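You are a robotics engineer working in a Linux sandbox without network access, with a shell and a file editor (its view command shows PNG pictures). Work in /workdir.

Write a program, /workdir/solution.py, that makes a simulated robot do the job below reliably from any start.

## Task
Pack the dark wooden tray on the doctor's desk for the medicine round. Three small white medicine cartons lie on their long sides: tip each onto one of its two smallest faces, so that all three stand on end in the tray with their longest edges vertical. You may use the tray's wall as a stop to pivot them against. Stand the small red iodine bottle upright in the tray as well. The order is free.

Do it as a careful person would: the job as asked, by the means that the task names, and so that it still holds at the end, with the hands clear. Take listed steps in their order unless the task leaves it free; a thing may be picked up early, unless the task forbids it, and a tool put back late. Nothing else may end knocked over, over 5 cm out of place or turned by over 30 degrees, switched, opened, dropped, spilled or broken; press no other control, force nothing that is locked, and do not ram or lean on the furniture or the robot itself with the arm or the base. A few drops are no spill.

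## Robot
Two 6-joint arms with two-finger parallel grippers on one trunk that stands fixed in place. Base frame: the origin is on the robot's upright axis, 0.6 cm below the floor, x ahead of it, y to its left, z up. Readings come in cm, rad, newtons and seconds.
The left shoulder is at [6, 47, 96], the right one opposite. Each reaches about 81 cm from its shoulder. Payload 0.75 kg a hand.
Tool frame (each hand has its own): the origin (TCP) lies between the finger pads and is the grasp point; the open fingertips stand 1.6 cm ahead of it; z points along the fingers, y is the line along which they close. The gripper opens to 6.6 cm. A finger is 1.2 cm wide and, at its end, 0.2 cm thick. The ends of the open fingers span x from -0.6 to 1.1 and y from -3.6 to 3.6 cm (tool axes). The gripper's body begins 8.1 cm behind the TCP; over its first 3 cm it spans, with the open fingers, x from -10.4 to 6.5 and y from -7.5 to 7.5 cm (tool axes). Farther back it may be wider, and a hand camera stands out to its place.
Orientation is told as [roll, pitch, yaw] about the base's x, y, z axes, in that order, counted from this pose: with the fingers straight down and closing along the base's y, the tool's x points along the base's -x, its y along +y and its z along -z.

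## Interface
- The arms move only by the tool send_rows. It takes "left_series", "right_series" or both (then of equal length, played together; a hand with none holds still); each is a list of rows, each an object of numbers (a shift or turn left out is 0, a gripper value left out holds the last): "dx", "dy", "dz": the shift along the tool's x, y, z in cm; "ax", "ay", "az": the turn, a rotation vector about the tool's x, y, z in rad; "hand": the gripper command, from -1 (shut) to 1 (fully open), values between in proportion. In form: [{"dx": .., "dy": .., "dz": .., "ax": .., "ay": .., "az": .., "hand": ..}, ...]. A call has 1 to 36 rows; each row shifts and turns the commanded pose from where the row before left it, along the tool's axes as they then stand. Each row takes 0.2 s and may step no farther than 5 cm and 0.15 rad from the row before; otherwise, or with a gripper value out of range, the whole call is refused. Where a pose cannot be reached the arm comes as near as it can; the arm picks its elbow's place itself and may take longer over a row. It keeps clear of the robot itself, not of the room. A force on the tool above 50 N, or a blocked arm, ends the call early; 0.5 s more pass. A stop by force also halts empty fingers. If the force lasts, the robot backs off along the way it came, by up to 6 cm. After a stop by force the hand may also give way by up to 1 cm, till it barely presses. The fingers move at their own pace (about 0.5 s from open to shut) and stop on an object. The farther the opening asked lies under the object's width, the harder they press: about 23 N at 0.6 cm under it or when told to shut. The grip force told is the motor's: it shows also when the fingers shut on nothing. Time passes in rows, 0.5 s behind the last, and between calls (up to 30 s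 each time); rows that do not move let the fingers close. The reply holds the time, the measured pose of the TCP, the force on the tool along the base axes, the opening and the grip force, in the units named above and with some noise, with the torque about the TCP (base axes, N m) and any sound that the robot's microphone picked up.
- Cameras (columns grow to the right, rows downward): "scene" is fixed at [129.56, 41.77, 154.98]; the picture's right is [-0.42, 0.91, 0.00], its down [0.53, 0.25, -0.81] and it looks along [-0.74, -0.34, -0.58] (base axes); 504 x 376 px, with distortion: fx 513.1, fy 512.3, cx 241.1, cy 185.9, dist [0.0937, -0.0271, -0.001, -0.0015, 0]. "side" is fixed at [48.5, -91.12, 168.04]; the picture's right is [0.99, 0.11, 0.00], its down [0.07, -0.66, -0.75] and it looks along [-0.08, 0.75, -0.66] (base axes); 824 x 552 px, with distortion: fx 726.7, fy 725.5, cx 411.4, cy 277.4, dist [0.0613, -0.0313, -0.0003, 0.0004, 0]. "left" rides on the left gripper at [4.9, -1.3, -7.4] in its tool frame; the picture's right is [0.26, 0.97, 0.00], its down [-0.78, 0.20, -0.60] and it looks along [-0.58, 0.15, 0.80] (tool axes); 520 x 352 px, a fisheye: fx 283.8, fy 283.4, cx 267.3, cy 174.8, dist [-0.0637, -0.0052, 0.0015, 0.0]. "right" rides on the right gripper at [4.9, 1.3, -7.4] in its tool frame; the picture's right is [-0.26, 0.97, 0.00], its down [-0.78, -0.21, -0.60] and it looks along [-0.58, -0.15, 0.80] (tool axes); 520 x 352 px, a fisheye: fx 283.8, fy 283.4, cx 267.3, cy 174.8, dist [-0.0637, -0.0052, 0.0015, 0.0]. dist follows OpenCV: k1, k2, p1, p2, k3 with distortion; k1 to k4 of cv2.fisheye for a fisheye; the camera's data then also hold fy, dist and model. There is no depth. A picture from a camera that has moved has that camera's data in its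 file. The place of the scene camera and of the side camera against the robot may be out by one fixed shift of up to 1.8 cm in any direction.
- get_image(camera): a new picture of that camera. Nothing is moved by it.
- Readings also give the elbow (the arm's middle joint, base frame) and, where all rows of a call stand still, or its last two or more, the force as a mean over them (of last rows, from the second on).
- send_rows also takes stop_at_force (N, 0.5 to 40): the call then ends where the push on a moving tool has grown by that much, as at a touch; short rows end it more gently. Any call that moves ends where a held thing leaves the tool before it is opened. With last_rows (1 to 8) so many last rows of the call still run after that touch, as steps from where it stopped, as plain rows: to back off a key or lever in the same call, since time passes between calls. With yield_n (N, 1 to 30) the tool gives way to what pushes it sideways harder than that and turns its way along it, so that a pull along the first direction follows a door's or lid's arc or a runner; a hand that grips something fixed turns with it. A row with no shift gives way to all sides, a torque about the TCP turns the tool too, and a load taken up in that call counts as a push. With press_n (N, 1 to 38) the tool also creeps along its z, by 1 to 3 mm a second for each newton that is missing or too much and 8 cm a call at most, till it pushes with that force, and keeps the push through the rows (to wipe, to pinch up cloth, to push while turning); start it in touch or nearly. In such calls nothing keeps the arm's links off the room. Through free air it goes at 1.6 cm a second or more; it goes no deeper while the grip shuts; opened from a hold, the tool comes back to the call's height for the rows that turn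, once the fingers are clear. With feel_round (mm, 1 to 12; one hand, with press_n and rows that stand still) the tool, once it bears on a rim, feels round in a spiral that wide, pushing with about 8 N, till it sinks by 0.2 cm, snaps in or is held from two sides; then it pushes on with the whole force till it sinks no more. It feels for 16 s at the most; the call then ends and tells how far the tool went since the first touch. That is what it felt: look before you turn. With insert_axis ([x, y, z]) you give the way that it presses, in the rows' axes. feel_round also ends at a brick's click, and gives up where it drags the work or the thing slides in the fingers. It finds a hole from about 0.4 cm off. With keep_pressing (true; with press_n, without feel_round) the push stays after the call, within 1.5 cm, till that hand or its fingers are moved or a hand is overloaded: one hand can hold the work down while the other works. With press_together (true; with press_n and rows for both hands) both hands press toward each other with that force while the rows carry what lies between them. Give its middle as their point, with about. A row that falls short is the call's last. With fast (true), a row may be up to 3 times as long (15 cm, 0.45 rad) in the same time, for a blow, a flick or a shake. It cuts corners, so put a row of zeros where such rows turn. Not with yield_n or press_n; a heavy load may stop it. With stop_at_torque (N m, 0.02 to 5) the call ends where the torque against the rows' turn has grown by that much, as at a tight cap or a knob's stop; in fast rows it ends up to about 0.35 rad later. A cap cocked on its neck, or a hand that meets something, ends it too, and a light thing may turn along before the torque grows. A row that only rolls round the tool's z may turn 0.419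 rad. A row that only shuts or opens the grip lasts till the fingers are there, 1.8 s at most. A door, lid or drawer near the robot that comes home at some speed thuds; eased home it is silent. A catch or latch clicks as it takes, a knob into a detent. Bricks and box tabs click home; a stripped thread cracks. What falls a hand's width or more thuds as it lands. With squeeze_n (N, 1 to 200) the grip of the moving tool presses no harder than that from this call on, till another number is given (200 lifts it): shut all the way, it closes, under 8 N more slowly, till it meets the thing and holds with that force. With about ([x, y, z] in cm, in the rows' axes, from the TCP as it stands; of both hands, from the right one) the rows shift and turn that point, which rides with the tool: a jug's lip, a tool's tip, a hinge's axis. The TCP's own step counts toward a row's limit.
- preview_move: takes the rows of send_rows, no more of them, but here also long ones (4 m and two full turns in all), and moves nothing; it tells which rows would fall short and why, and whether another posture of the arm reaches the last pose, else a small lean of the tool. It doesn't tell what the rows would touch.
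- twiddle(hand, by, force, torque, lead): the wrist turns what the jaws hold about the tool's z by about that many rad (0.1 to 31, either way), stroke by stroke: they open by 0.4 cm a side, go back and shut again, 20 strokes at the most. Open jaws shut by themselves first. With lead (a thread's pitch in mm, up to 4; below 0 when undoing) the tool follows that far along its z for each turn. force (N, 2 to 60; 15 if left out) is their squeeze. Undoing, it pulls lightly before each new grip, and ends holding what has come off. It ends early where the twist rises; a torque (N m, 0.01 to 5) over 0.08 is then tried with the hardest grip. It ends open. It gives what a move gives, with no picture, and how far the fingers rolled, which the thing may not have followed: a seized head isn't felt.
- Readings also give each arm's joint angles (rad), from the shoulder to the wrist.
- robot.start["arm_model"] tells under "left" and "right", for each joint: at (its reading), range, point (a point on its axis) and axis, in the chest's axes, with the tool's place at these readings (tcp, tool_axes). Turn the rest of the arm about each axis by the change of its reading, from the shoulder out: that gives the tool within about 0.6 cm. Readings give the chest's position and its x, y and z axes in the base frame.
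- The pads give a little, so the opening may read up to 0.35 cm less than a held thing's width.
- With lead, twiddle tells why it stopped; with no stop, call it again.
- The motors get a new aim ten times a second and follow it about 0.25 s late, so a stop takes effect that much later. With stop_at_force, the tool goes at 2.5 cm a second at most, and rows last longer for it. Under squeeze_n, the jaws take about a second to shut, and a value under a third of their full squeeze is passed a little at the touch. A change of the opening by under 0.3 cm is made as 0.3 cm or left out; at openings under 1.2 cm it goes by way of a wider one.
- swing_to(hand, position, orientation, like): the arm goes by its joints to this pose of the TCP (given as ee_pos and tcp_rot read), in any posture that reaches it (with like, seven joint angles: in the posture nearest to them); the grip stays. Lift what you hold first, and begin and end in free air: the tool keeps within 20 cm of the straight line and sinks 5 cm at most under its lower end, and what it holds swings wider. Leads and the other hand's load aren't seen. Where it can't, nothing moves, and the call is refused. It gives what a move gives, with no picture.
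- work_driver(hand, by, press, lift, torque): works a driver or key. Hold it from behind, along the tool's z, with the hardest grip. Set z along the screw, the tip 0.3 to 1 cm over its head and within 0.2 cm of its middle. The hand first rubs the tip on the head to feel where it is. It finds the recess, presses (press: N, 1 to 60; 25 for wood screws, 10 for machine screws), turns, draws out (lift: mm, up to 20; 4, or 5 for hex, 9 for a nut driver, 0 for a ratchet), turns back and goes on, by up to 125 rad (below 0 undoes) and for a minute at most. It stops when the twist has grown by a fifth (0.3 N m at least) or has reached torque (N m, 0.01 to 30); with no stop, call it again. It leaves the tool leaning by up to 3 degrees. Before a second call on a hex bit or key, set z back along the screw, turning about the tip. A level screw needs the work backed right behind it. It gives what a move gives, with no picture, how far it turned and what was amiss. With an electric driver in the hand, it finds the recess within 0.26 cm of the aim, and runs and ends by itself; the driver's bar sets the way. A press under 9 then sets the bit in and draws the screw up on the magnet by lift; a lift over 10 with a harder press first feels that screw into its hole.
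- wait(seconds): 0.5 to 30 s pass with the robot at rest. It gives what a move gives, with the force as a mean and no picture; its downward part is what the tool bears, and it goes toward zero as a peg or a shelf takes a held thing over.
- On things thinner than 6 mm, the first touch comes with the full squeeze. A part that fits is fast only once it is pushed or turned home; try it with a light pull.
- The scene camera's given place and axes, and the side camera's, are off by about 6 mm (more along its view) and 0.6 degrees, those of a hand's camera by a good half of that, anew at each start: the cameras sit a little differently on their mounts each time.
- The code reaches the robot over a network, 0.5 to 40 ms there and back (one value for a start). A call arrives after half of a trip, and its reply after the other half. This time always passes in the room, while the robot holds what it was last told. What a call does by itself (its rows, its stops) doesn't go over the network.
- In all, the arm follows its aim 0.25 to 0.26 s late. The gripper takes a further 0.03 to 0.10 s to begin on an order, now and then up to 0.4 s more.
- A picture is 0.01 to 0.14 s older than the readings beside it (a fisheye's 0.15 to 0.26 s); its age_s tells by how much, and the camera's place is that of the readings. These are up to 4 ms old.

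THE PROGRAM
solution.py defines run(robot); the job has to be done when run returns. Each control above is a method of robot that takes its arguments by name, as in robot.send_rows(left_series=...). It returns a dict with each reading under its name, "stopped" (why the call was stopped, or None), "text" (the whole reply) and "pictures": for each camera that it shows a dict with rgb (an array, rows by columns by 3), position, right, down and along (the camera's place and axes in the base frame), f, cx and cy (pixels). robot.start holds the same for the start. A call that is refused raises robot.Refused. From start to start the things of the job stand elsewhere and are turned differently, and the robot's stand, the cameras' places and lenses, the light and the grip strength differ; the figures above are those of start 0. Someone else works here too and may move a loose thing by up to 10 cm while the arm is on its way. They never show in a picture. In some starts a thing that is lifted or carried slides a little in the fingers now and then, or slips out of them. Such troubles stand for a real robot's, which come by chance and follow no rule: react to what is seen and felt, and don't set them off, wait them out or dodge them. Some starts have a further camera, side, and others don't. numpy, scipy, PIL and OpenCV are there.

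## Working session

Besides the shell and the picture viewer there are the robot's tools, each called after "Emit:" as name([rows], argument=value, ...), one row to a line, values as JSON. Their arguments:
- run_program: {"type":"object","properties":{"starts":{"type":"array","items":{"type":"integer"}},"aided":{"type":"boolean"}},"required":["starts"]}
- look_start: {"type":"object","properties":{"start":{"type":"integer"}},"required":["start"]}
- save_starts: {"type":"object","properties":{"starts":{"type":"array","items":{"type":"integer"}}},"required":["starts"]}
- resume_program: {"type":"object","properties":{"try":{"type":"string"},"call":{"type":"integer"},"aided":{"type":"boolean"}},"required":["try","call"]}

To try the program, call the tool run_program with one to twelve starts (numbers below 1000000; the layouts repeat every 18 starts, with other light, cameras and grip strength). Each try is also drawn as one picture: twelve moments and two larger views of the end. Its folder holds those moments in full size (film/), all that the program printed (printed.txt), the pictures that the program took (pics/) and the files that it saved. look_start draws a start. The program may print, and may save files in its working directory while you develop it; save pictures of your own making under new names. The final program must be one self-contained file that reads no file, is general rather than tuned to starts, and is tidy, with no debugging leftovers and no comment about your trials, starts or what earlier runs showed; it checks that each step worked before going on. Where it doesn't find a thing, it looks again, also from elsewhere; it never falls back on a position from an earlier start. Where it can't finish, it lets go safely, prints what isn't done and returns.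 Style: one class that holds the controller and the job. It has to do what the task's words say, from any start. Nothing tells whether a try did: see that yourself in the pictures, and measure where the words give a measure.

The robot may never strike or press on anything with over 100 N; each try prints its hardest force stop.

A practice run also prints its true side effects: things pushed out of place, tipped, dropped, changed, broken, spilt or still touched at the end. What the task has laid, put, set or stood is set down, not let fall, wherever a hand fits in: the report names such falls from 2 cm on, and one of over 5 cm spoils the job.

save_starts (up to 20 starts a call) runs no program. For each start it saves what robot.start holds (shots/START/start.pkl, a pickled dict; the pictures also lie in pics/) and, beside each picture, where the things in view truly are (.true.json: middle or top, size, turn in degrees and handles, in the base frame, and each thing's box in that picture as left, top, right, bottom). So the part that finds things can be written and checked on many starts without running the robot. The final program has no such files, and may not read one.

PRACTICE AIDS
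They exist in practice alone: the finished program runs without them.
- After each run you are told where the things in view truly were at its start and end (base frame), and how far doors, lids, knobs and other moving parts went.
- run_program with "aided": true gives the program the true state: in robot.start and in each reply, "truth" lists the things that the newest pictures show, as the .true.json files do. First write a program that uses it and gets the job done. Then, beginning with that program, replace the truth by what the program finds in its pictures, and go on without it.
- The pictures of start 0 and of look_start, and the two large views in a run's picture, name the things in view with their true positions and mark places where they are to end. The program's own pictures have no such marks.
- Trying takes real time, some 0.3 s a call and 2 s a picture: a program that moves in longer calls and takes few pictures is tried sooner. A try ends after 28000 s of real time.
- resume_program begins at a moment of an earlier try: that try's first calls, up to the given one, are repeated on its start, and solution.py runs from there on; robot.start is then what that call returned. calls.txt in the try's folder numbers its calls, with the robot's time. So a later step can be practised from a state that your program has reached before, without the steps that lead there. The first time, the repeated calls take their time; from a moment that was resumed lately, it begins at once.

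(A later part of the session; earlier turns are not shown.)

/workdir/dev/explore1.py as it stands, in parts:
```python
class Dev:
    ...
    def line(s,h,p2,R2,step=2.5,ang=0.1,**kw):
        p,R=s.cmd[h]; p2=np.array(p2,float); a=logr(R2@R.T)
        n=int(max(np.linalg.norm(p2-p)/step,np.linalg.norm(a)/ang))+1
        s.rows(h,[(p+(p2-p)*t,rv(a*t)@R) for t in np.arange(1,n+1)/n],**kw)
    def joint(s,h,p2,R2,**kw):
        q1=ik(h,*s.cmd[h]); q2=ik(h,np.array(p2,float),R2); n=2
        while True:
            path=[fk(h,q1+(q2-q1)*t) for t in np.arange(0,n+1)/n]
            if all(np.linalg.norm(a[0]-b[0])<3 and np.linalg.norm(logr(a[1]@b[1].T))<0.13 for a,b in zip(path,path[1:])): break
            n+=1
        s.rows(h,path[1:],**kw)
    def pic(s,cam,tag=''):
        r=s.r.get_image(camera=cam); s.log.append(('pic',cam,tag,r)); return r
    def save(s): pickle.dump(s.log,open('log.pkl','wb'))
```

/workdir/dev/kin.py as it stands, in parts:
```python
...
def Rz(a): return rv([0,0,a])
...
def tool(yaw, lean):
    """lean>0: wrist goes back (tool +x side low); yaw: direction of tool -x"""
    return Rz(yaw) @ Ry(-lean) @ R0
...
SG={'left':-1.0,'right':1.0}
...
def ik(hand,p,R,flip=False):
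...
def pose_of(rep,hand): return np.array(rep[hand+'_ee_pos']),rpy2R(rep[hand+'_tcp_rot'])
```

Emit:
run_program(starts=[1], aided=true)

```text
start 1: the program ran to its end; ended at 33 s after 45 calls; force stops 0; side effects: none; picture: runs/004_start1/film.png
truly, at the start (base frame, cm): medicine box middle [31.1, -12.3, 76.5], turned 124.0 degrees; wooden tray middle [54.8, 2.3, 77.2], turned -91.0 degrees; medicine box middle [32.0, -2.1, 76.5], turned -171.0 degrees; medicine box middle [38.0, 12.7, 76.5], turned 44.0 degrees; iodine bottle middle [50.0, 23.0, 78.3], turned -150.0 degrees; wooden tray top [54.8, 2.3, 75.3], turned -91.0 degrees; mouse mat middle [56.1, 2.9, 74.2], turned -161.0 degrees
truly, at the end (base frame, cm): medicine box middle [31.1, -12.3, 76.5], turned 124.0 degrees; wooden tray middle [54.8, 2.3, 77.2], turned -91.0 degrees; medicine box middle [32.0, -2.1, 76.5], turned -171.0 degrees; medicine box middle [38.0, 12.7, 76.5], turned 44.0 degrees; iodine bottle middle [50.0, 23.0, 78.3], turned -150.0 degrees; wooden tray top [54.8, 2.3, 75.3], turned -91.0 degrees; mouse mat middle [56.1, 2.9, 74.2], turned -161.0 degrees
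truly, parts that move: keyboard nine key slides from 0 (shut) to 2 (open) mm: -0 at the start, -0 to -0 on the way, -0 at the end; desk upper drawer slides from 0 (shut) to 330 (open) mm: 0 at the start, 0 to 0 on the way, 0 at the end; keyboard six key slides from 0 (shut) to 2 (open) mm: -0 at the start, -0 to -0 on the way, -0 at the end; keyboard eight key slides from 0 (shut) to 2 (open) mm: -0 at the start, -0 to -0 on the way, -0 at the end; keyboard three key slides from 0 (shut) to 2 (open) mm: -0 at the start, -0 to -0 on the way, -0 at the end; keyboard five key slides from 0 (shut) to 2 (open) mm: -0 at the start, -0 to -0 on the way, -0 at the end; keyboard seven key slides from 0 (shut) to 2 (open) mm: -0 at the start, -0 to -0 on the way, -0 at the end; keyboard two key slides from 0 (shut) to 2 (open) mm: -0 at the start, -0 to -0 on the way, -0 at the end
r_force: 0.0
left_joint angles: [0.873, 0.122, 0.0, 1.265, 0.0, 1.766, 0.871]
left_elbow: [12.18, 39.7, 125.0]
right_ee_pos: [26.16, -13.8, 109.05]
right_tcp_rot: [-0.018, 0.011, -0.002]
right_ft_force: [1.5, 0.4, -7.6]
right_wrist_torque: [0.22, -0.21, 0.04]
right_opening: 6.6
right_gripper_force: 0.0
right_joint angles: [1.025, 0.12, 0.0, 1.318, 0.0, 1.724, 1.025]
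right_elbow: [10.92, -38.91, 125.1]
right joints allow a turn about the tool's z of: [1.92, -4.014]
chest position: [0.0, 0.01, 96.01]
chest axes: [[1.0, 0.0, 0.0], [0.0, 1.0, 0.0], [0.0, 0.0, 1.0]]
left 3 t 2.9 cmd [ 26.  14. 110.] err [ 0.34 -0.14 -0.58] [ 1.   0.6 -0. ] F [9.4, -13.8, 7.2] open 6.6 0.0 None []
left 1 t 3.7 cmd [ 26.  14. 110.] err [ 0.26 -0.22 -0.61] [ 1.   0.6 -0. ] F [9.8, -13.6, 8.6] open 6.6 0.1 None []
left 1 t 4.4 cmd [ 26.  14. 110.] err [ 0.26 -0.22 -0.61] [ 1.   0.6 -0. ] F [9.5, -13.2, 8.2] open 6.6 0.0 None []
dict_keys(['stopped', 'text', 'taken', 'truth', 'pictures']) taken
left 6 t 6.2 cmd [ 22.  30. 112.] err [ 0.19 -0.33 -0.1 ] [ 0.2  0.1 -0. ] F [6.8, -9.0, 6.3] open 6.6 0.1 None []
right 4 t 7.6 cmd [ 35. -12. 105.] err [-0.31 -0.28  0.41] [ 0.1 -0.  -0.1] F [-11.0, -13.7, -6.4] open 6.6 0.0 None []
right 8 t 9.9 cmd [ 35. -12. 100.] err [ 0.11  0.09 -0.68] [-0.6  0.8 -0.7] F [9.2, 11.3, 1.3] open 6.6 0.0 None []
right 5 t 11.7 cmd [40. -8. 95.] err [0.03 0.12 0.87] [ 0.8 -0.5 -0.2] F [-0.8, 3.6, 3.9] open 6.6 0.0 None []
right 14 t 15.4 cmd [ 35. -15.  98.] err [-0.06  0.05  0.32] [ 0.6 -0.4  0.1] F [-16.0, -15.7, -5.3] open 6.6 0.2 None []
right 10 t 18.1 cmd [ 35. -15.  98.] err [ 0.04  0.15 -0.94] [-0.8  0.6 -0.4] F [10.5, 18.0, 1.1] open 6.6 0.0 None []
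right 11 t 21.0 cmd [ 38. -10.  98.] err [-0.07  0.2  -0.88] [-0.7  0.7 -0.3] F [7.7, 15.7, -0.2] open 6.6 0.0 None []
right 21 t 25.9 cmd [ 35. -15.  98.] err [-0.15 -0.08  0.3 ] [ 0.4 -0.4  0.6] F [-10.4, -11.5, -4.8] open 6.6 0.1 None []
right 14 t 29.4 cmd [ 35. -15.  98.] err [0.01 0.11 0.62] [ 0.7 -0.9  0.7] F [2.3, 2.0, 5.9] open 6.6 0.1 None []
right 1 t 30.4 cmd [ 35. -15.  98.] err [0.   0.05 0.53] [ 0.7 -0.5  0.4] F [-4.8, -2.5, 1.0] open 3.0 0.1 None []
right 1 t 31.2 cmd [ 35. -15.  98.] err [0.   0.05 0.53] [ 0.7 -0.5  0.4] F [-5.7, -2.9, -0.5] open 3.0 0.1 None []
right 1 t 32.2 cmd [ 35. -15.  98.] err [0.02 0.06 0.53] [ 0.7 -0.4  0.2] F [1.8, 1.3, 3.2] open 0.0 25.6 None []
right 1 t 32.9 cmd [ 35. -15.  98.] err [0.02 0.06 0.53] [ 0.7 -0.4  0.2] F [1.8, 2.0, 3.8] open 0.0 25.5 None []
```

```bash
cd /workdir; ls runs/004_start1 runs/004_start1/*/ | head -120 | tr '\n' ' '; head -c 1500 runs/004_start1/printed.txt; head -20 runs/004_start1/calls.txt
```

```text
runs/004_start1: calls.txt film film.png log.pkl pics printed.txt solution.py  runs/004_start1/film/: 00_0s.png 01_6s.png 02_8s.png 03_10s.png 04_12s.png 05_16s.png 06_16s.png 07_18s.png 08_21s.png 09_26s.png 10_29s.png 11_33s.png  runs/004_start1/pics/: 000_left.json 000_left.png 000_right.json 000_right.png 000_scene.json 000_scene.png 000_side.json 000_side.png 005_left.json 005_left.png 006_right.json 006_right.png 010_right.json 010_right.png 011_side.json 011_side.png 012_scene.json 012_scene.png 014_right.json 014_right.png 015_side.json 015_side.png 016_scene.json 016_scene.png 018_right.json 018_right.png 019_side.json 019_side.png 020_scene.json 020_scene.png 022_right.json 022_right.png 023_side.json 023_side.png 024_scene.json 024_scene.png 026_right.json 026_right.png 027_side.json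 027_side.png 028_scene.json 028_scene.png 030_right.json 030_right.png 031_side.json 031_side.png 032_scene.json 032_scene.png 034_right.json 034_right.png 035_side.json 035_side.png 036_scene.json 036_scene.png 038_right.json 038_right.png 039_side.json 039_side.png 040_scene.json 040_scene.png 043_right.json 043_right.png 046_right.json 046_right.png dict_keys(['stopped', 'text', 'clock', 'left_ee_pos', 'left_tcp_rot', 'left_ft_force', 'left_wrist_torque', 'left_opening', 'left_gripper_force', 'left_joint angles', 'left_elbow', 'right_ee_pos', 'right_tcp_rot', 'right_ft_force', 'right_wrist_torque', 'right_opening', 'right_gripper_force', 'right_joint angles', 'right_elbow', 'chest position', 'chest axes', 'truth', 'pictures', 'arm_model'])
right 6 t 1.8 cmd [ 26. -14. 110.] err [ 0.16  0.2  -0.95] [-1.   0.6 -0.1] F [1.5, 0.4, -7.6] open 6.6 0.0 None []
clock: 1.8
left_ee_pos: [30.97, 17.25, 110.53]
left_tcp_rot: [0.009, 0.007, 0.0]
left_ft_force: [-3.3, 3.8, -3.1]
left_wrist_torque: [-0.17, -0.19, 0.02]
left_opening: 6.6
left_gripper_force: 0.0
left_joint angles: [0.873, 0.122, 0.0, 1.265, 0.0, 1.766, 0.871]
left_elbow: [12.18, 39.7, 125.0]
right_ee_pos: [26.16, -13.8, 109.05]
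right_tcp_rot: [-0.018, 0.011, -0.002]
right_ft_force: [1.5, 0.4, -7.6]
right_wrist_torque: [0.22, -0.21, 0.04]
right_opening: 6.6
right_gripper_force: 0.0
right_joint angles: [1.025, 0.12, 0.0, 1.318, 0.0, 1.724, 1.025]
right_elbow: [10.92, -38.91, 125.1]
right joints allow a turn about the tool's z of: [1.92, -4.014]
chest position: [0.0, 0.01, 96.01]
chest axes: [[1.0, 0.0, 0.0], [0.0, 1.0, 0.0], [0.0, 0.0, 1.0]]
left 3 t 2.9 cmd [ 26.  14. 110.] err [ 0.34 -0.14 -0.58] [ 1.   0.6 -0. ] F [9.4, -13.8, 7.2] open 6.6 0.0 None []
left 1 t 3.7 cmd [ 26.  14. 110.] err [ 0.26 -0.22 -0.61] [ 1.   0.6 -0. ] F [9.8, -13.6, 8.6] open 6.6 0.1 None []
lef1 1.8 s send_rows
2 2.9 s send_rows
3 3.7 s send_rows
4 4.4 s send_rows
5 4.5 s get_image
6 4.5 s get_image
7 6.2 s send_rows
8 7.6 s send_rows
9 7.6 s get_image
10 7.7 s get_image
11 7.7 s get_image
12 9.9 s send_rows
13 9.9 s get_image
14 10.0 s get_image
15 10.0 s get_image
16 11.7 s send_rows
17 11.7 s get_image
18 11.8 s get_image
19 11.8 s get_image
20 15.4 s send_rows
```

View /workdir/runs/004_start1/film.png

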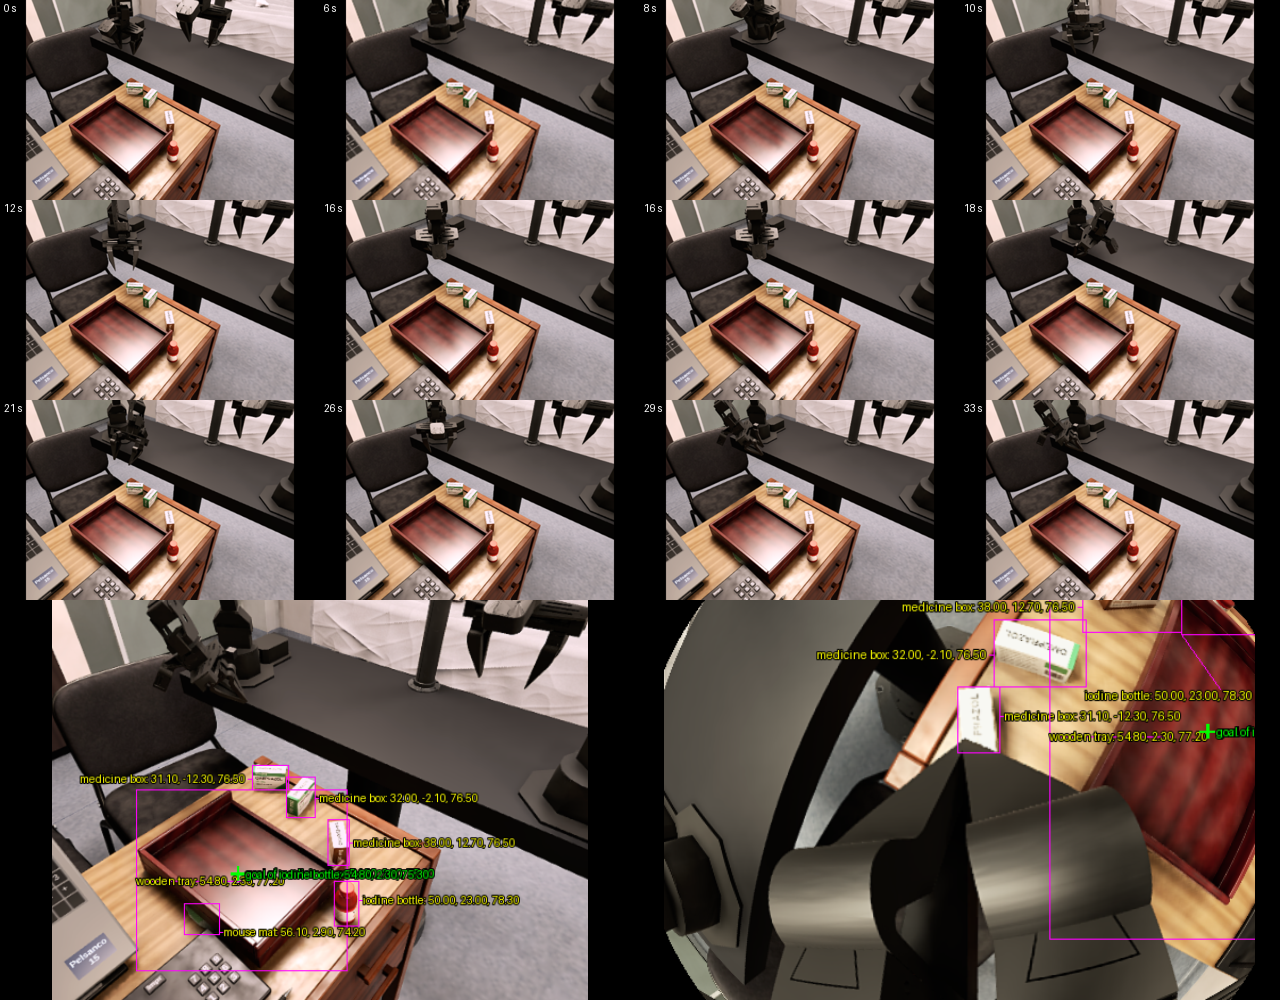

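```bash
cd /workdir/dev; cat > cam.py <<'E'
from kin import *
import json,glob
np.set_printoptions(precision=2,suppress=True,linewidth=200)
def proj(c,P,p=None,R=None):
    if R is None: R=np.c_[c['right'],c['down'],c['along']]
    if p is None: p=np.array(c['position'])
    X=(np.asarray(P,float)-p)@R
    d=c['dist']
    if c['model']=='fisheye':
        r=np.hypot(X[...,0],X[...,1])+1e-9; t=np.arctan2(r,X[...,2]); t2=t*t
        s=t*(1+t2*(d[0]+t2*(d[1]+t2*(d[2]+t2*d[3]))))/r
        x,y=X[...,0]*s,X[...,1]*s
    else:
        a,b=X[...,0]/X[...,2],X[...,1]/X[...,2]; r2=a*a+b*b
        k=1+r2*(d[0]+r2*(d[1]+r2*d[4]))
        x=a*k+2*d[2]*a*b+d[3]*(r2+2*a*a); y=b*k+d[2]*(r2+2*b*b)+2*d[3]*a*b
    return np.stack([c['f']*x+c['cx'],c['fy']*y+c['cy']],-1)
def box_edges(c,size,R):
    s=np.array(size)/2; out=[]
    for ax in range(3):
        o=[i for i in range(3) if i!=ax]
        for a in(-1,1):
            for b in(-1,1):
                p=np.zeros((12,3)); p[:,ax]=np.linspace(-1,1,12); p[:,o[0]]=a; p[:,o[1]]=b
                out.append(np.array(c)+(p*s)@R.T)
    return out
def truth_lines(things):
    L=[]
    for t in things:
        if t['name'] in('medicine box','wooden tray') and 'centre' in t: L+=box_edges(t['centre'],t['size'],Rz(np.radians(t['yaw'])))
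        if t['name']=='wooden tray' and 'top' in t: L+=box_edges(t['top'],t['size']+[0],Rz(np.radians(t['yaw'])))
        if t['name']=='iodine bottle':
            a=np.linspace(0,2*np.pi,30)
            for z in(-4.25,4.25): L.append(np.array(t['centre'])+np.c_[2*np.cos(a),2*np.sin(a),z+0*a])
    return L
def draw(c,lines,k=2,col=(255,255,0),im=None,p=None,R=None):
    if im is None: im=cv2.resize(c['rgb'][:,:,::-1],None,fx=k,fy=k,interpolation=cv2.INTER_CUBIC)
    for l in lines:
        u=(proj(c,l,p,R)+0.5)*k-0.5
        if np.abs(u).max()<1e4: cv2.polylines(im,[(u*16).astype(np.int32)],False,col,1,cv2.LINE_AA,4)
    return im
def grid(ims,n,size=None):
    if size: ims=[cv2.resize(i,size,interpolation=cv2.INTER_AREA) for i in ims]
    ims=list(ims)
    while len(ims)%n: ims.append(np.zeros_like(ims[0]))
    return np.vstack([np.hstack(ims[i:i+n]) for i in range(0,len(ims),n)])
def start_truth(s):
    seen={}
    for f in glob.glob(f'/workdir/shots/{s}/pics/*.true.json'):
        for t in json.load(open(f))['things']: seen[(t['name'],tuple(t.get('centre',t.get('top'))))]=t
    return list(seen.values())
E
python3 -c "
from cam import *
log=pickle.load(open('../runs/004_start1/log.pkl','rb'))
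L=truth_lines(start_truth(1))
ims=[draw(e[3]['pictures'][e[1]],L,k=1) for e in log if e[0]=='pic' and e[1] in SG]
cv2.imwrite('../v/a.png',grid(ims,3))
ims=[e[3]['pictures'][e[1]]['rgb'][:300,:600,::-1] for e in log if e[0]=='pic' and e[1]=='side']
ims=[np.clip(255*(i/255.)**0.5,0,255).astype(np.uint8) for i in ims]
cv2.imwrite('../v/b.png',grid(ims,3))
print([e[3] for e in log if e[0]=='pic'][0]['taken'], [e[3] for e in log if e[0]=='pic'][0]['pictures']['left'].keys())
"
```

```text
 dict_keys(['position', 'right', 'down', 'along', 'f', 'cx', 'cy', 'fy', 'dist', 'model', 'age_s', 'rgb'])
```

View /workdir/v/a.png

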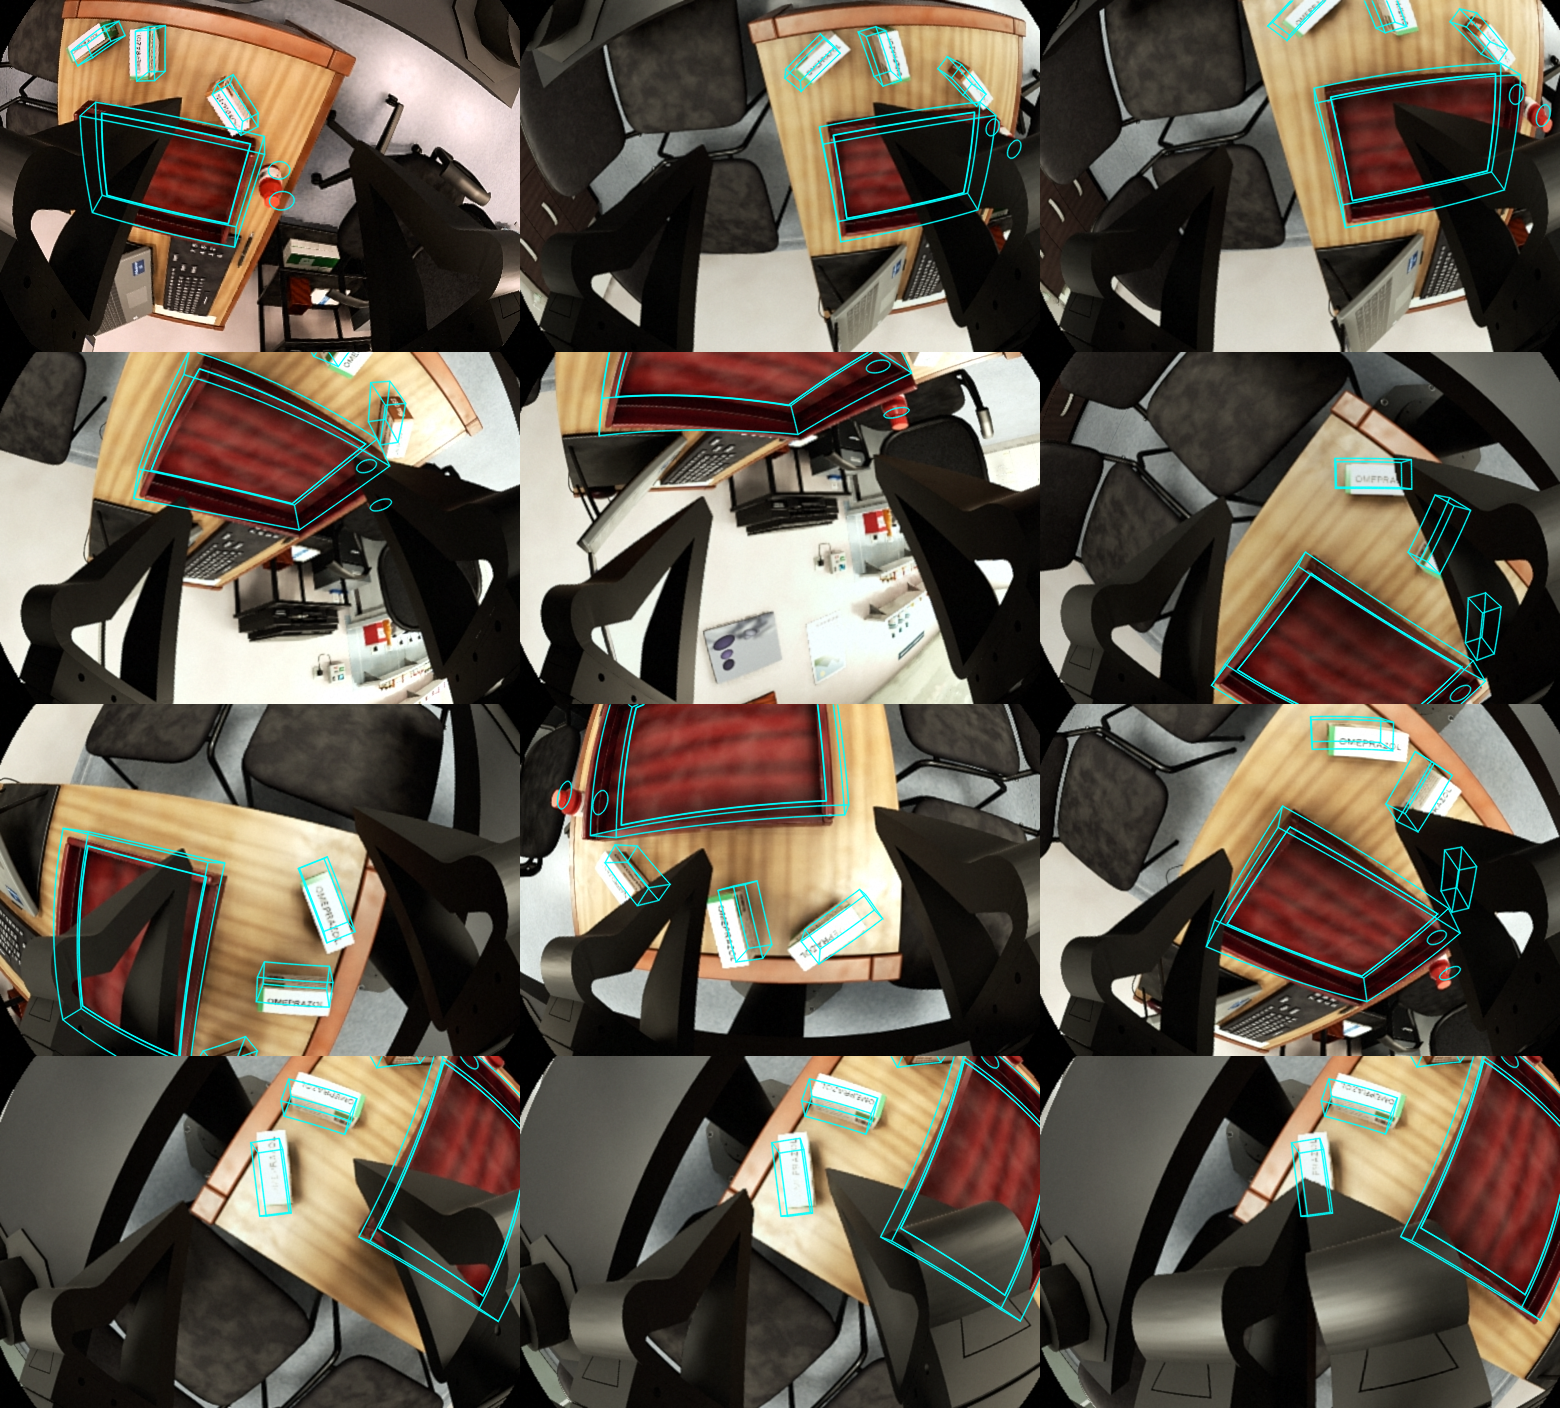

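View /workdir/v/b.png

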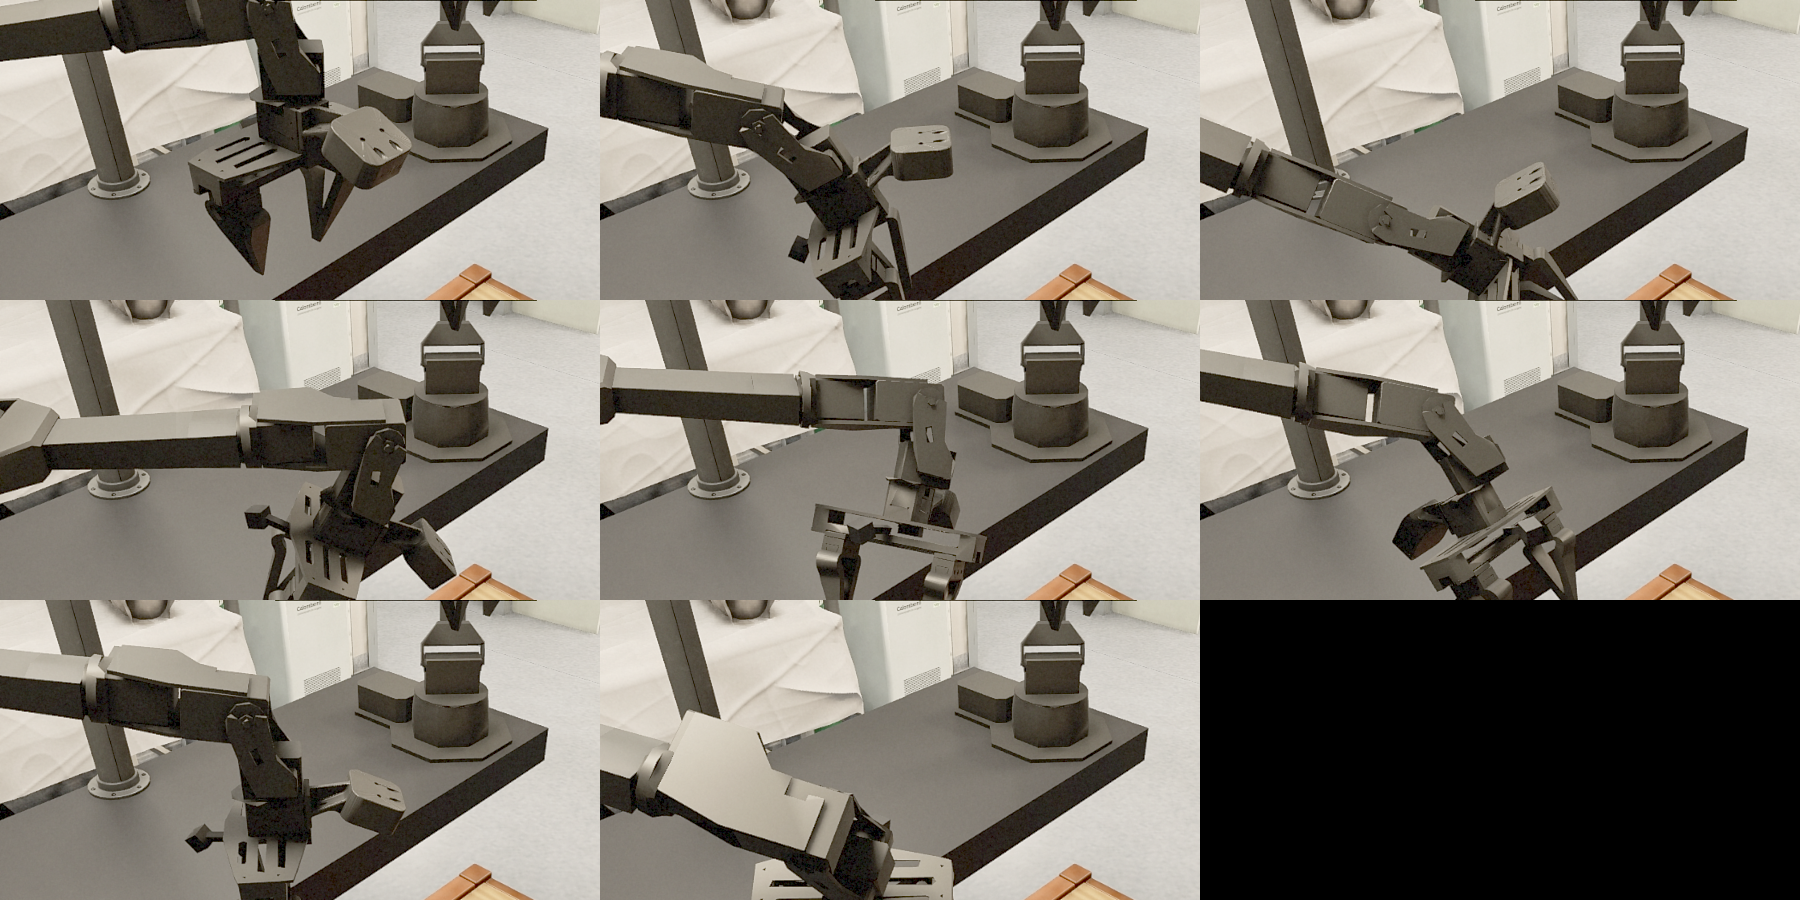

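```bash
cd /workdir/dev; cat > t1.py <<'E'
from cam import *
ims=[]
for s,cam in [(3,'side'),(6,'side'),(8,'side'),(5,'side')]:
    d=pickle.load(open(f'../shots/{s}/start.pkl','rb')); c=d['pictures'][cam]
    T=[t for t in start_truth(s) if t['name']=='wooden tray']
    u=np.vstack([proj(c,l) for l in truth_lines(T)]); m=(u.min(0)+u.max(0))/2; h=(u.max(0)-u.min(0)).max()/2*1.08
    k=400/h
    M=np.array([[k,0,400-k*m[0]],[0,k,330-k*m[1]]])
    im=cv2.warpAffine(c['rgb'][:,:,::-1],M,(800,660),flags=cv2.INTER_CUBIC)
    ims.append(np.clip(255*(im/255.)**0.6,0,255).astype(np.uint8))
cv2.imwrite('../v/a.png',grid(ims,2))
E
python3 t1.py
```

```text
(no output)
```

View /workdir/v/a.png

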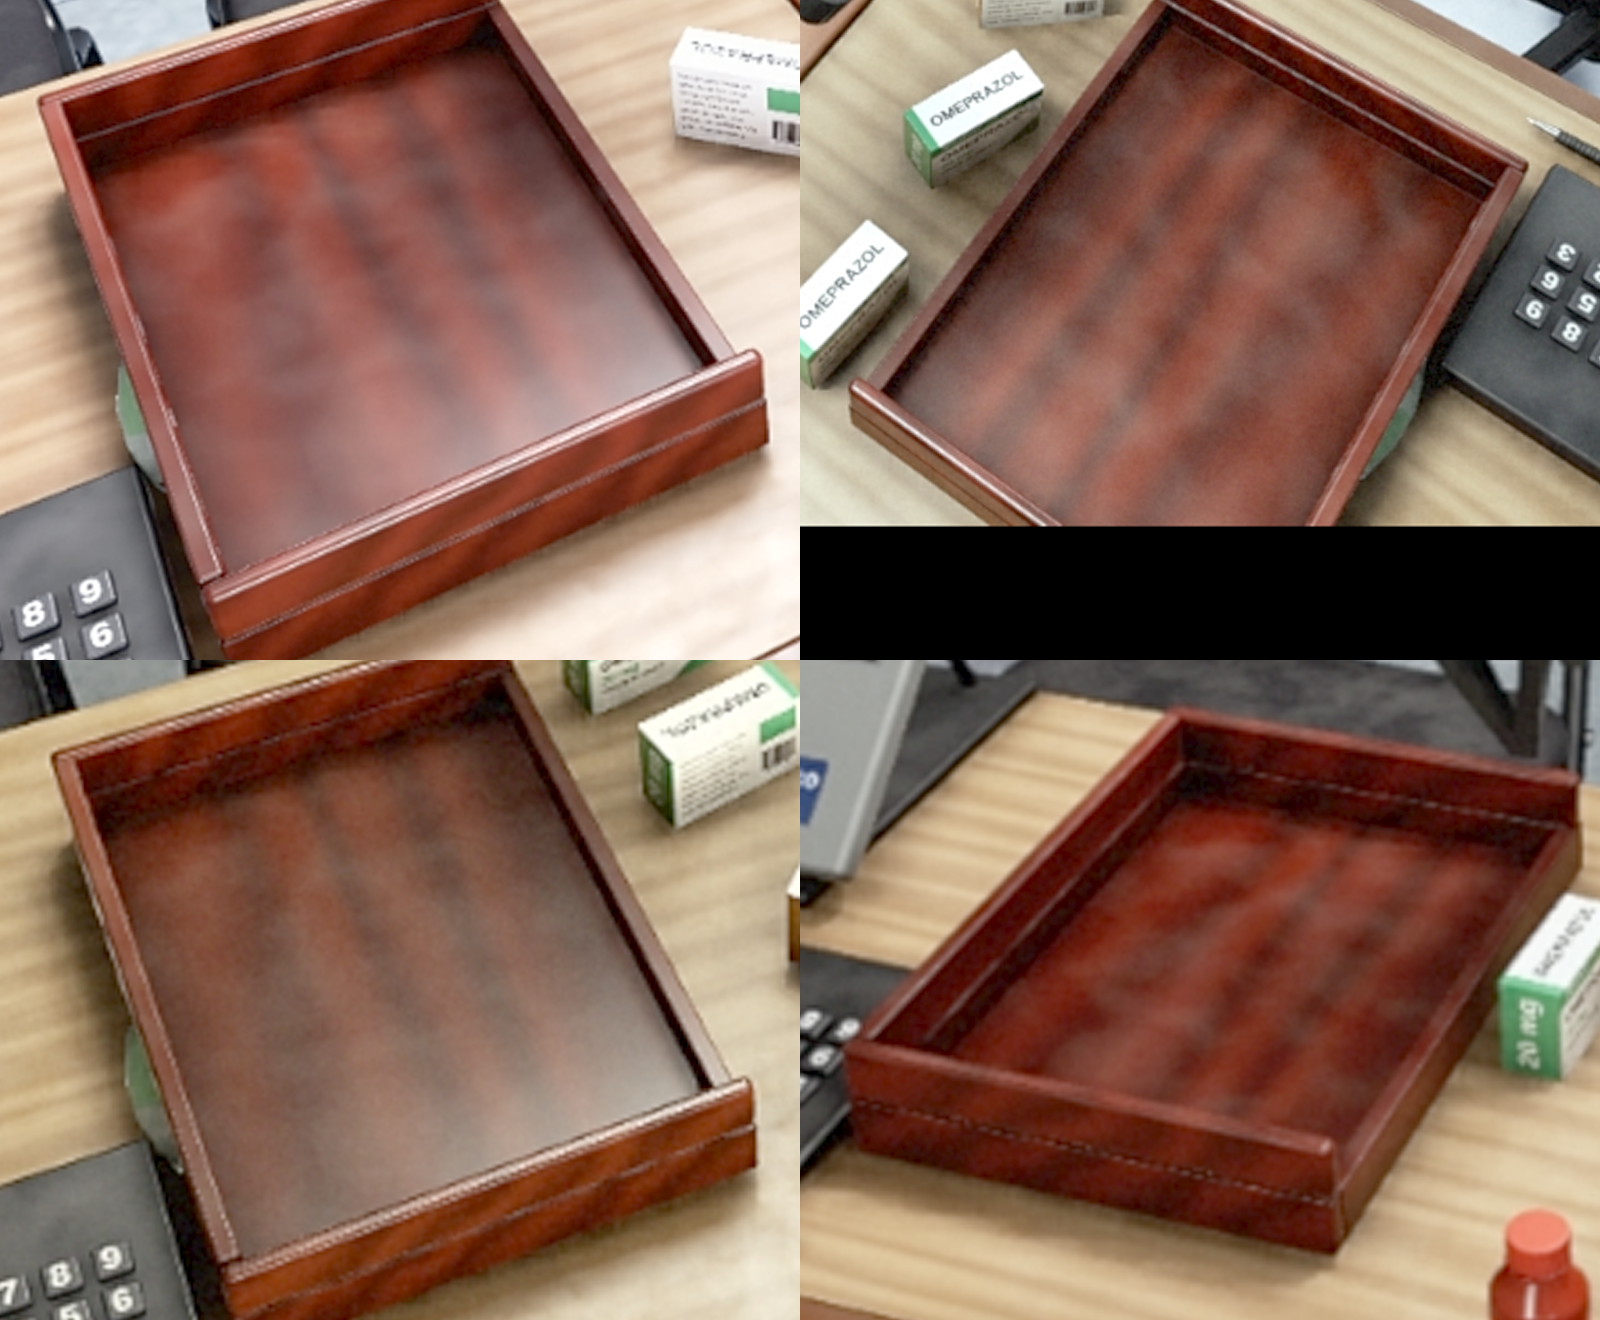

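```bash
cd /workdir/dev; cat > job2.py <<'E'

def run(robot):
    d=Dev(robot)
    try:
        c=robot.start['pictures']['side']; print(c['position'],c['f'])
        d.line('left',[30,14,108],tool(0,0)); d.joint('left',[22,36,112],tool(0,0))
        p=np.array([38.,-8,92]); 
        for k in range(3):
            v=c['position']-(p+[0,0,8]); v/=np.linalg.norm(v)
            z=np.array([0,0,-1.0]); z-=v*(v@z); z/=np.linalg.norm(z)
            v=c['position']-(p-7*z); v/=np.linalg.norm(v)
            z=np.array([0,0,-1.0]); z-=v*(v@z); z/=np.linalg.norm(z)
            R=np.c_[np.cross(v,z),v,z]@Rz([0,np.pi/2,np.pi][k])
            if ik('right',p,R) is None: print('no',k); continue
            print(ik('right',p,R))
            d.joint('right',p+[0,0,6],R); d.line('right',p,R); d.pic('side'); d.line('right',p+[0,0,6],R)
    finally:
        d.save()
E
cat kin.py explore1.py job2.py > ../solution.py; python3 -c "
from cam import *
for s in list(range(38)):
    c=pickle.load(open(f'../shots/{s}/start.pkl','rb'))['pictures']['side']; print(s,c['position'].round(),round(c['f']/np.linalg.norm(c['position']-[38,-8,97]),1),proj(c,[38,-8,97]).round(),end=' | ')
"
```

```text
0 [ 48. -91. 168.] 6.6 [404. 263.] | 1 [ 76. -46. 142.] 10.4 [365. 307.] | 2 [ 55.  46. 159.] 7.6 [423. 175.] | 3 [ 61.  60. 140.] 8.4 [274. 159.] | 4 [111.  42. 219.] 4.8 [359. 252.] | 5 [  6.  97. 150.] 5.9 [398. 214.] | 6 [ 62. -37. 157.] 10.3 [350. 308.] | 7 [ 98.  29. 188.] 6.3 [357. 235.] | 8 [ 79.  67. 171.] 6.4 [401. 235.] | 9 [112.  17. 173.] 6.6 [345. 244.] | 10 [ 70. -57. 136.] 10.3 [382. 266.] | 11 [ 29. -68. 134.] 10.2 [523. 250.] | 12 [ 71. -45. 144.] 10.7 [392. 309.] | 13 [ 66.  52. 149.] 7.5 [417. 195.] | 14 [ 63. -57. 141.] 10.3 [431. 274.] | 15 [124.  16. 167.] 6.4 [386. 211.] | 16 [ -7.  36.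 152.] 8.7 [388. 159.] | 17 [ 75. -31. 158.] 9.7 [363. 314.] | 18 [ 94. -22. 153.] 9.0 [318. 256.] | 19 [ 98.  75. 161.] 6.0 [347. 203.] | 20 [ 79.  45. 148.] 6.6 [376. 170.] | 21 [ 74. -16. 160.] 8.6 [353. 343.] | 22 [102. -31. 178.] 6.9 [341. 310.] | 23 [-14. -43. 142.] 9.5 [543. 227.] | 24 [ 62. -54. 142.] 9.9 [360. 301.] | 25 [ 79.  40. 149.] 6.8 [347. 188.] | 26 [ 77. -54. 147.] 9.3 [372. 249.] | 27 [ 92.  65. 166.] 6.4 [337. 214.] | 28 [ 80. -50. 136.] 10.1 [353. 263.] | 29 [122.  -6. 165.] 6.7 [356. 246.] | 30 [-15. -46. 135.] 9.6 [583. 242.] | 31 [ 66.  58. 143.] 7.7 [391. 191.] | 32 [141. -10. 205.] 4.9 [376. 260.] | 33 [ 75.  25. 158.] 6.8 [397. 212.] | 34 [  1.  37. 157.] 8.7 [375. 183.] | 35 [ 37. -54. 152.] 10.1 [455. 274.] | 36 [ 50. -67. 142.] 9.6 [409. 255.] | 37 [ 80.  34. 155.] 6.4 [350. 205.] | 
```

Emit:
run_program(starts=[11], aided=true)

```text
start 11: the program ran to its end; ended at 4 s after 2 calls; force stops 0; side effects: none; picture: runs/005_start11/film.png
truly, at the start (base frame, cm): medicine box middle [28.2, -18.5, 76.6], turned 16.0 degrees; wooden tray middle [51.7, -5.4, 77.3], turned -94.0 degrees; medicine box middle [33.6, -6.1, 76.6], turned 74.0 degrees; medicine box middle [27.9, 0.8, 76.6], turned 96.0 degrees; iodine bottle middle [36.7, 18.3, 78.3], turned -70.0 degrees; wooden tray top [51.7, -5.4, 75.4], turned -94.0 degrees; keyboard nine key middle [67.7, 3.6, 75.9], slid to -0.0 (shut 0.0, open 0.2)
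truly, at the end (base frame, cm): medicine box middle [28.2, -18.5, 76.6], turned 16.0 degrees; wooden tray middle [51.7, -5.4, 77.3], turned -94.0 degrees; medicine box middle [33.6, -6.1, 76.6], turned 74.0 degrees; medicine box middle [27.9, 0.8, 76.6], turned 96.0 degrees; iodine bottle middle [36.7, 18.3, 78.3], turned -70.0 degrees; wooden tray top [51.7, -5.4, 75.4], turned -94.0 degrees; keyboard nine key middle [67.7, 3.6, 75.9], slid to -0.0 (shut 0.0, open 0.2)
truly, parts that move: keyboard nine key slides from 0 (shut) to 2 (open) mm: -0 at the start, -0 to -0 on the way, -0 at the end
[ 29.45 -67.74 134.35] 726.7
left 2 t 1.5 cmd [ 30.  14. 108.] err [ 0.03 -0.26 -0.57] [ 0.8  0.6 -0. ] F [10.5, -15.8, 8.5] open 6.6 0.1 None []
left 9 t 3.8 cmd [ 22.  36. 112.] err [ 0.23 -0.21 -0.01] [-0.6 -0.1 -0.1] F [8.7, -7.2, 7.8] open 6.6 0.0 None []
no 0
no 1
no 2
```

```bash
cd /workdir/dev; cat > t2.py <<'E'
from cam import *
import sys
log=pickle.load(open(sorted(glob.glob('../runs/*start11/log.pkl'))[-1],'rb'))
ims=[]
for e in log:
    if e[0]=='move': rep=e[3]
    if e[0]=='pic':
        c=e[3]['pictures']['side']; p,R=pose_of(rep,'right')
        v=R.T@(c['position']-p); ax=0 if abs(v[1])>abs(v[0]) else 1
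        k=26
        a,b=np.meshgrid(np.arange(-12,12,1/k),np.arange(-23,4,1/k))
        P=np.zeros(a.shape+(3,)); P[...,ax]=a; P[...,2]=b
        u=proj(c,p+P@R.T).astype(np.float32)
        im=cv2.remap(c['rgb'][:,:,::-1].copy(),u[...,0],u[...,1],cv2.INTER_CUBIC)
        im=np.clip(255*(im/255.)**0.45,0,255).astype(np.uint8)
        for x in range(-12,12,2):
            for z in range(-22,4,2): cv2.circle(im,((x+12)*k,(z+23)*k),3 if x==0 or z==0 else 2,(0,0,255) if x==0 or z==0 else (0,255,255),-1)
        ims.append(im)
cv2.imwrite('../v/a.png',grid(ims,3))
E
python3 t2.py
```

```text
Traceback (most recent call last):
  File "/workdir/dev/t2.py", line 19, in <module>
    cv2.imwrite('../v/a.png',grid(ims,3))
                             ~~~~^^^^^^^
  File "/workdir/dev/cam.py", line 46, in grid
    return np.vstack([np.hstack(ims[i:i+n]) for i in range(0,len(ims),n)])
           ~~~~~~~~~^^^^^^^^^^^^^^^^^^^^^^^^^^^^^^^^^^^^^^^^^^^^^^^^^^^^^^
ValueError: need at least one array to concatenate
```

View /workdir/v/a.png

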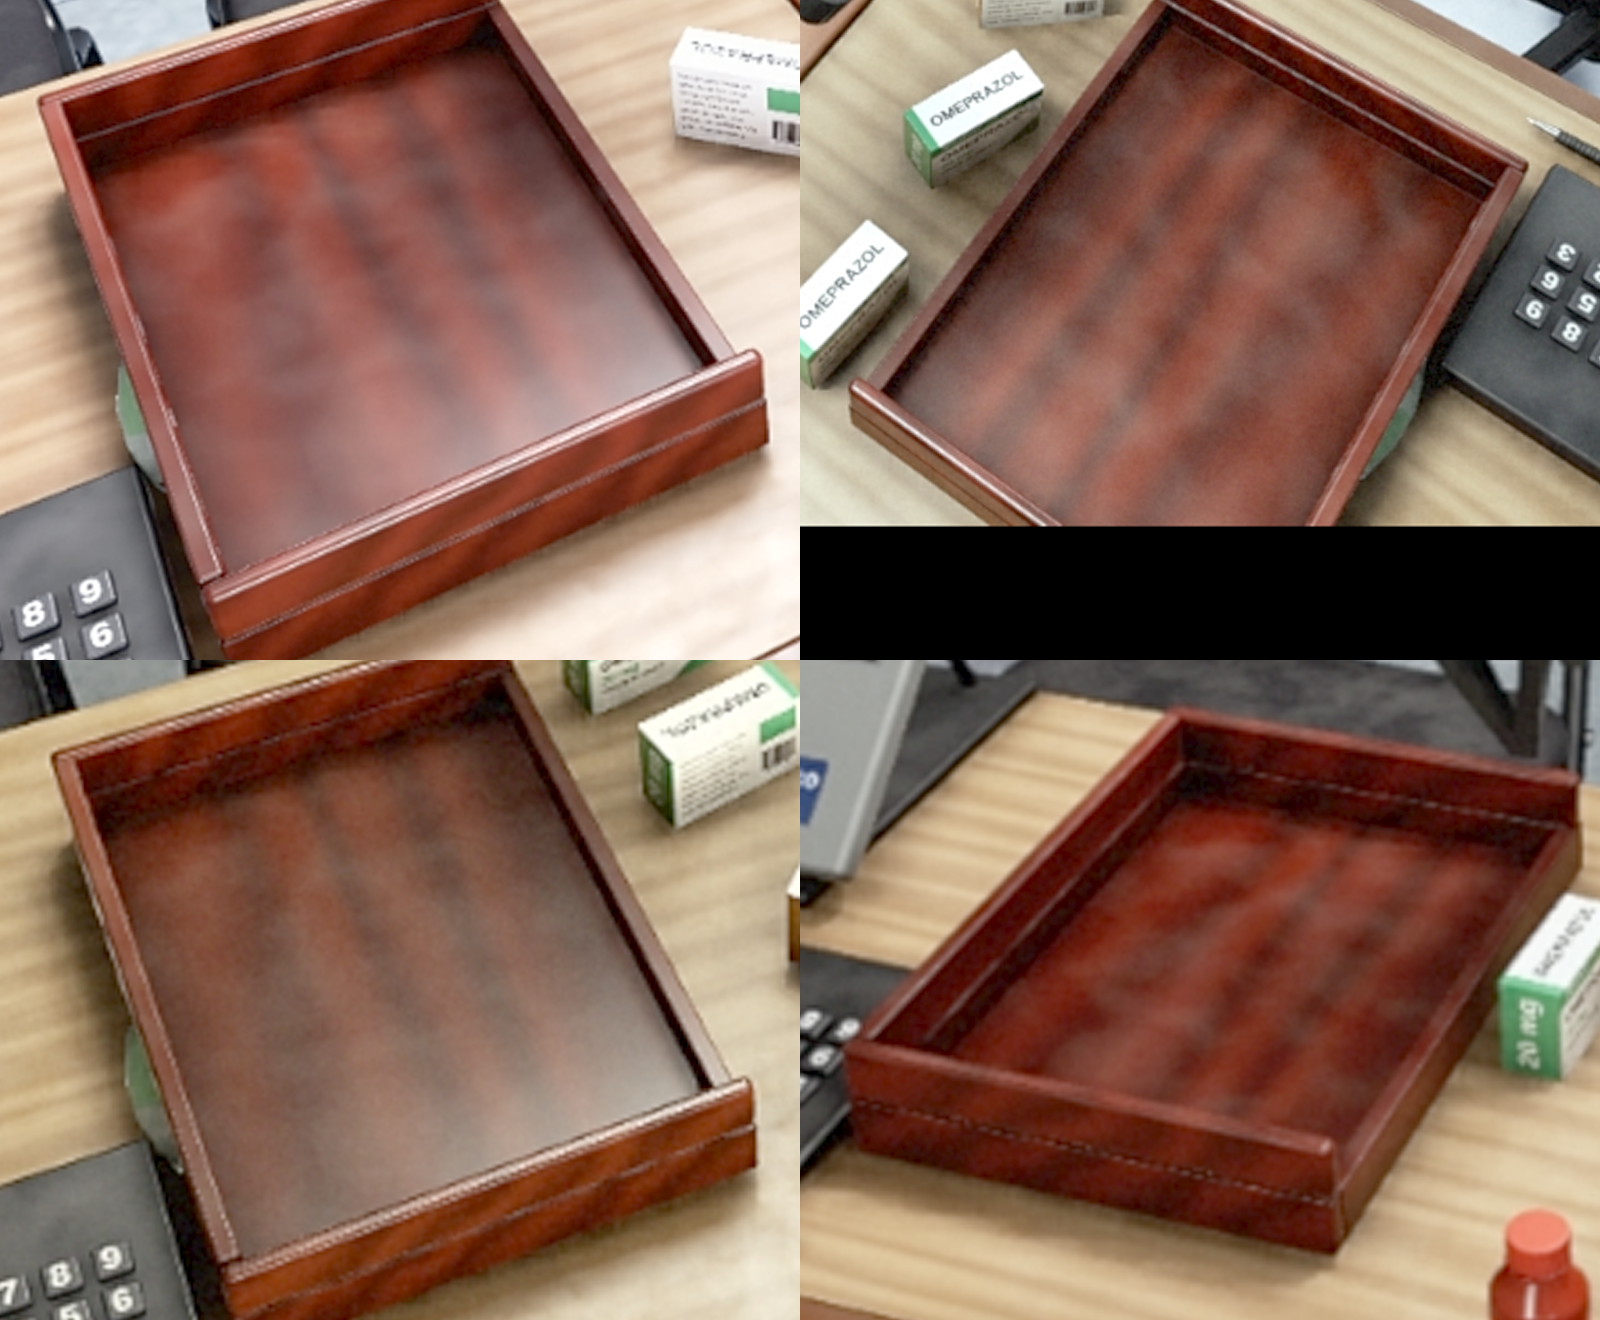

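```bash
cd /workdir/dev; sed -i "s/'right'/'TMP'/g; s/'left'/'right'/g; s/'TMP'/'left'/g; s/\[30,14,108\]/[30,-14,108]/; s/\[22,36,112\]/[20,-42,106]/; s/\[38.,-8,92\]/[37.,-3,90]/; s/\[0,np.pi\/2,np.pi\]/[0,-np.pi\/2,np.pi]/" job2.py; sed -i "s/'right'/'left'/" t2.py; cat kin.py explore1.py job2.py > ../solution.py; rm ../v/a.png
```

```text
(no output)
```

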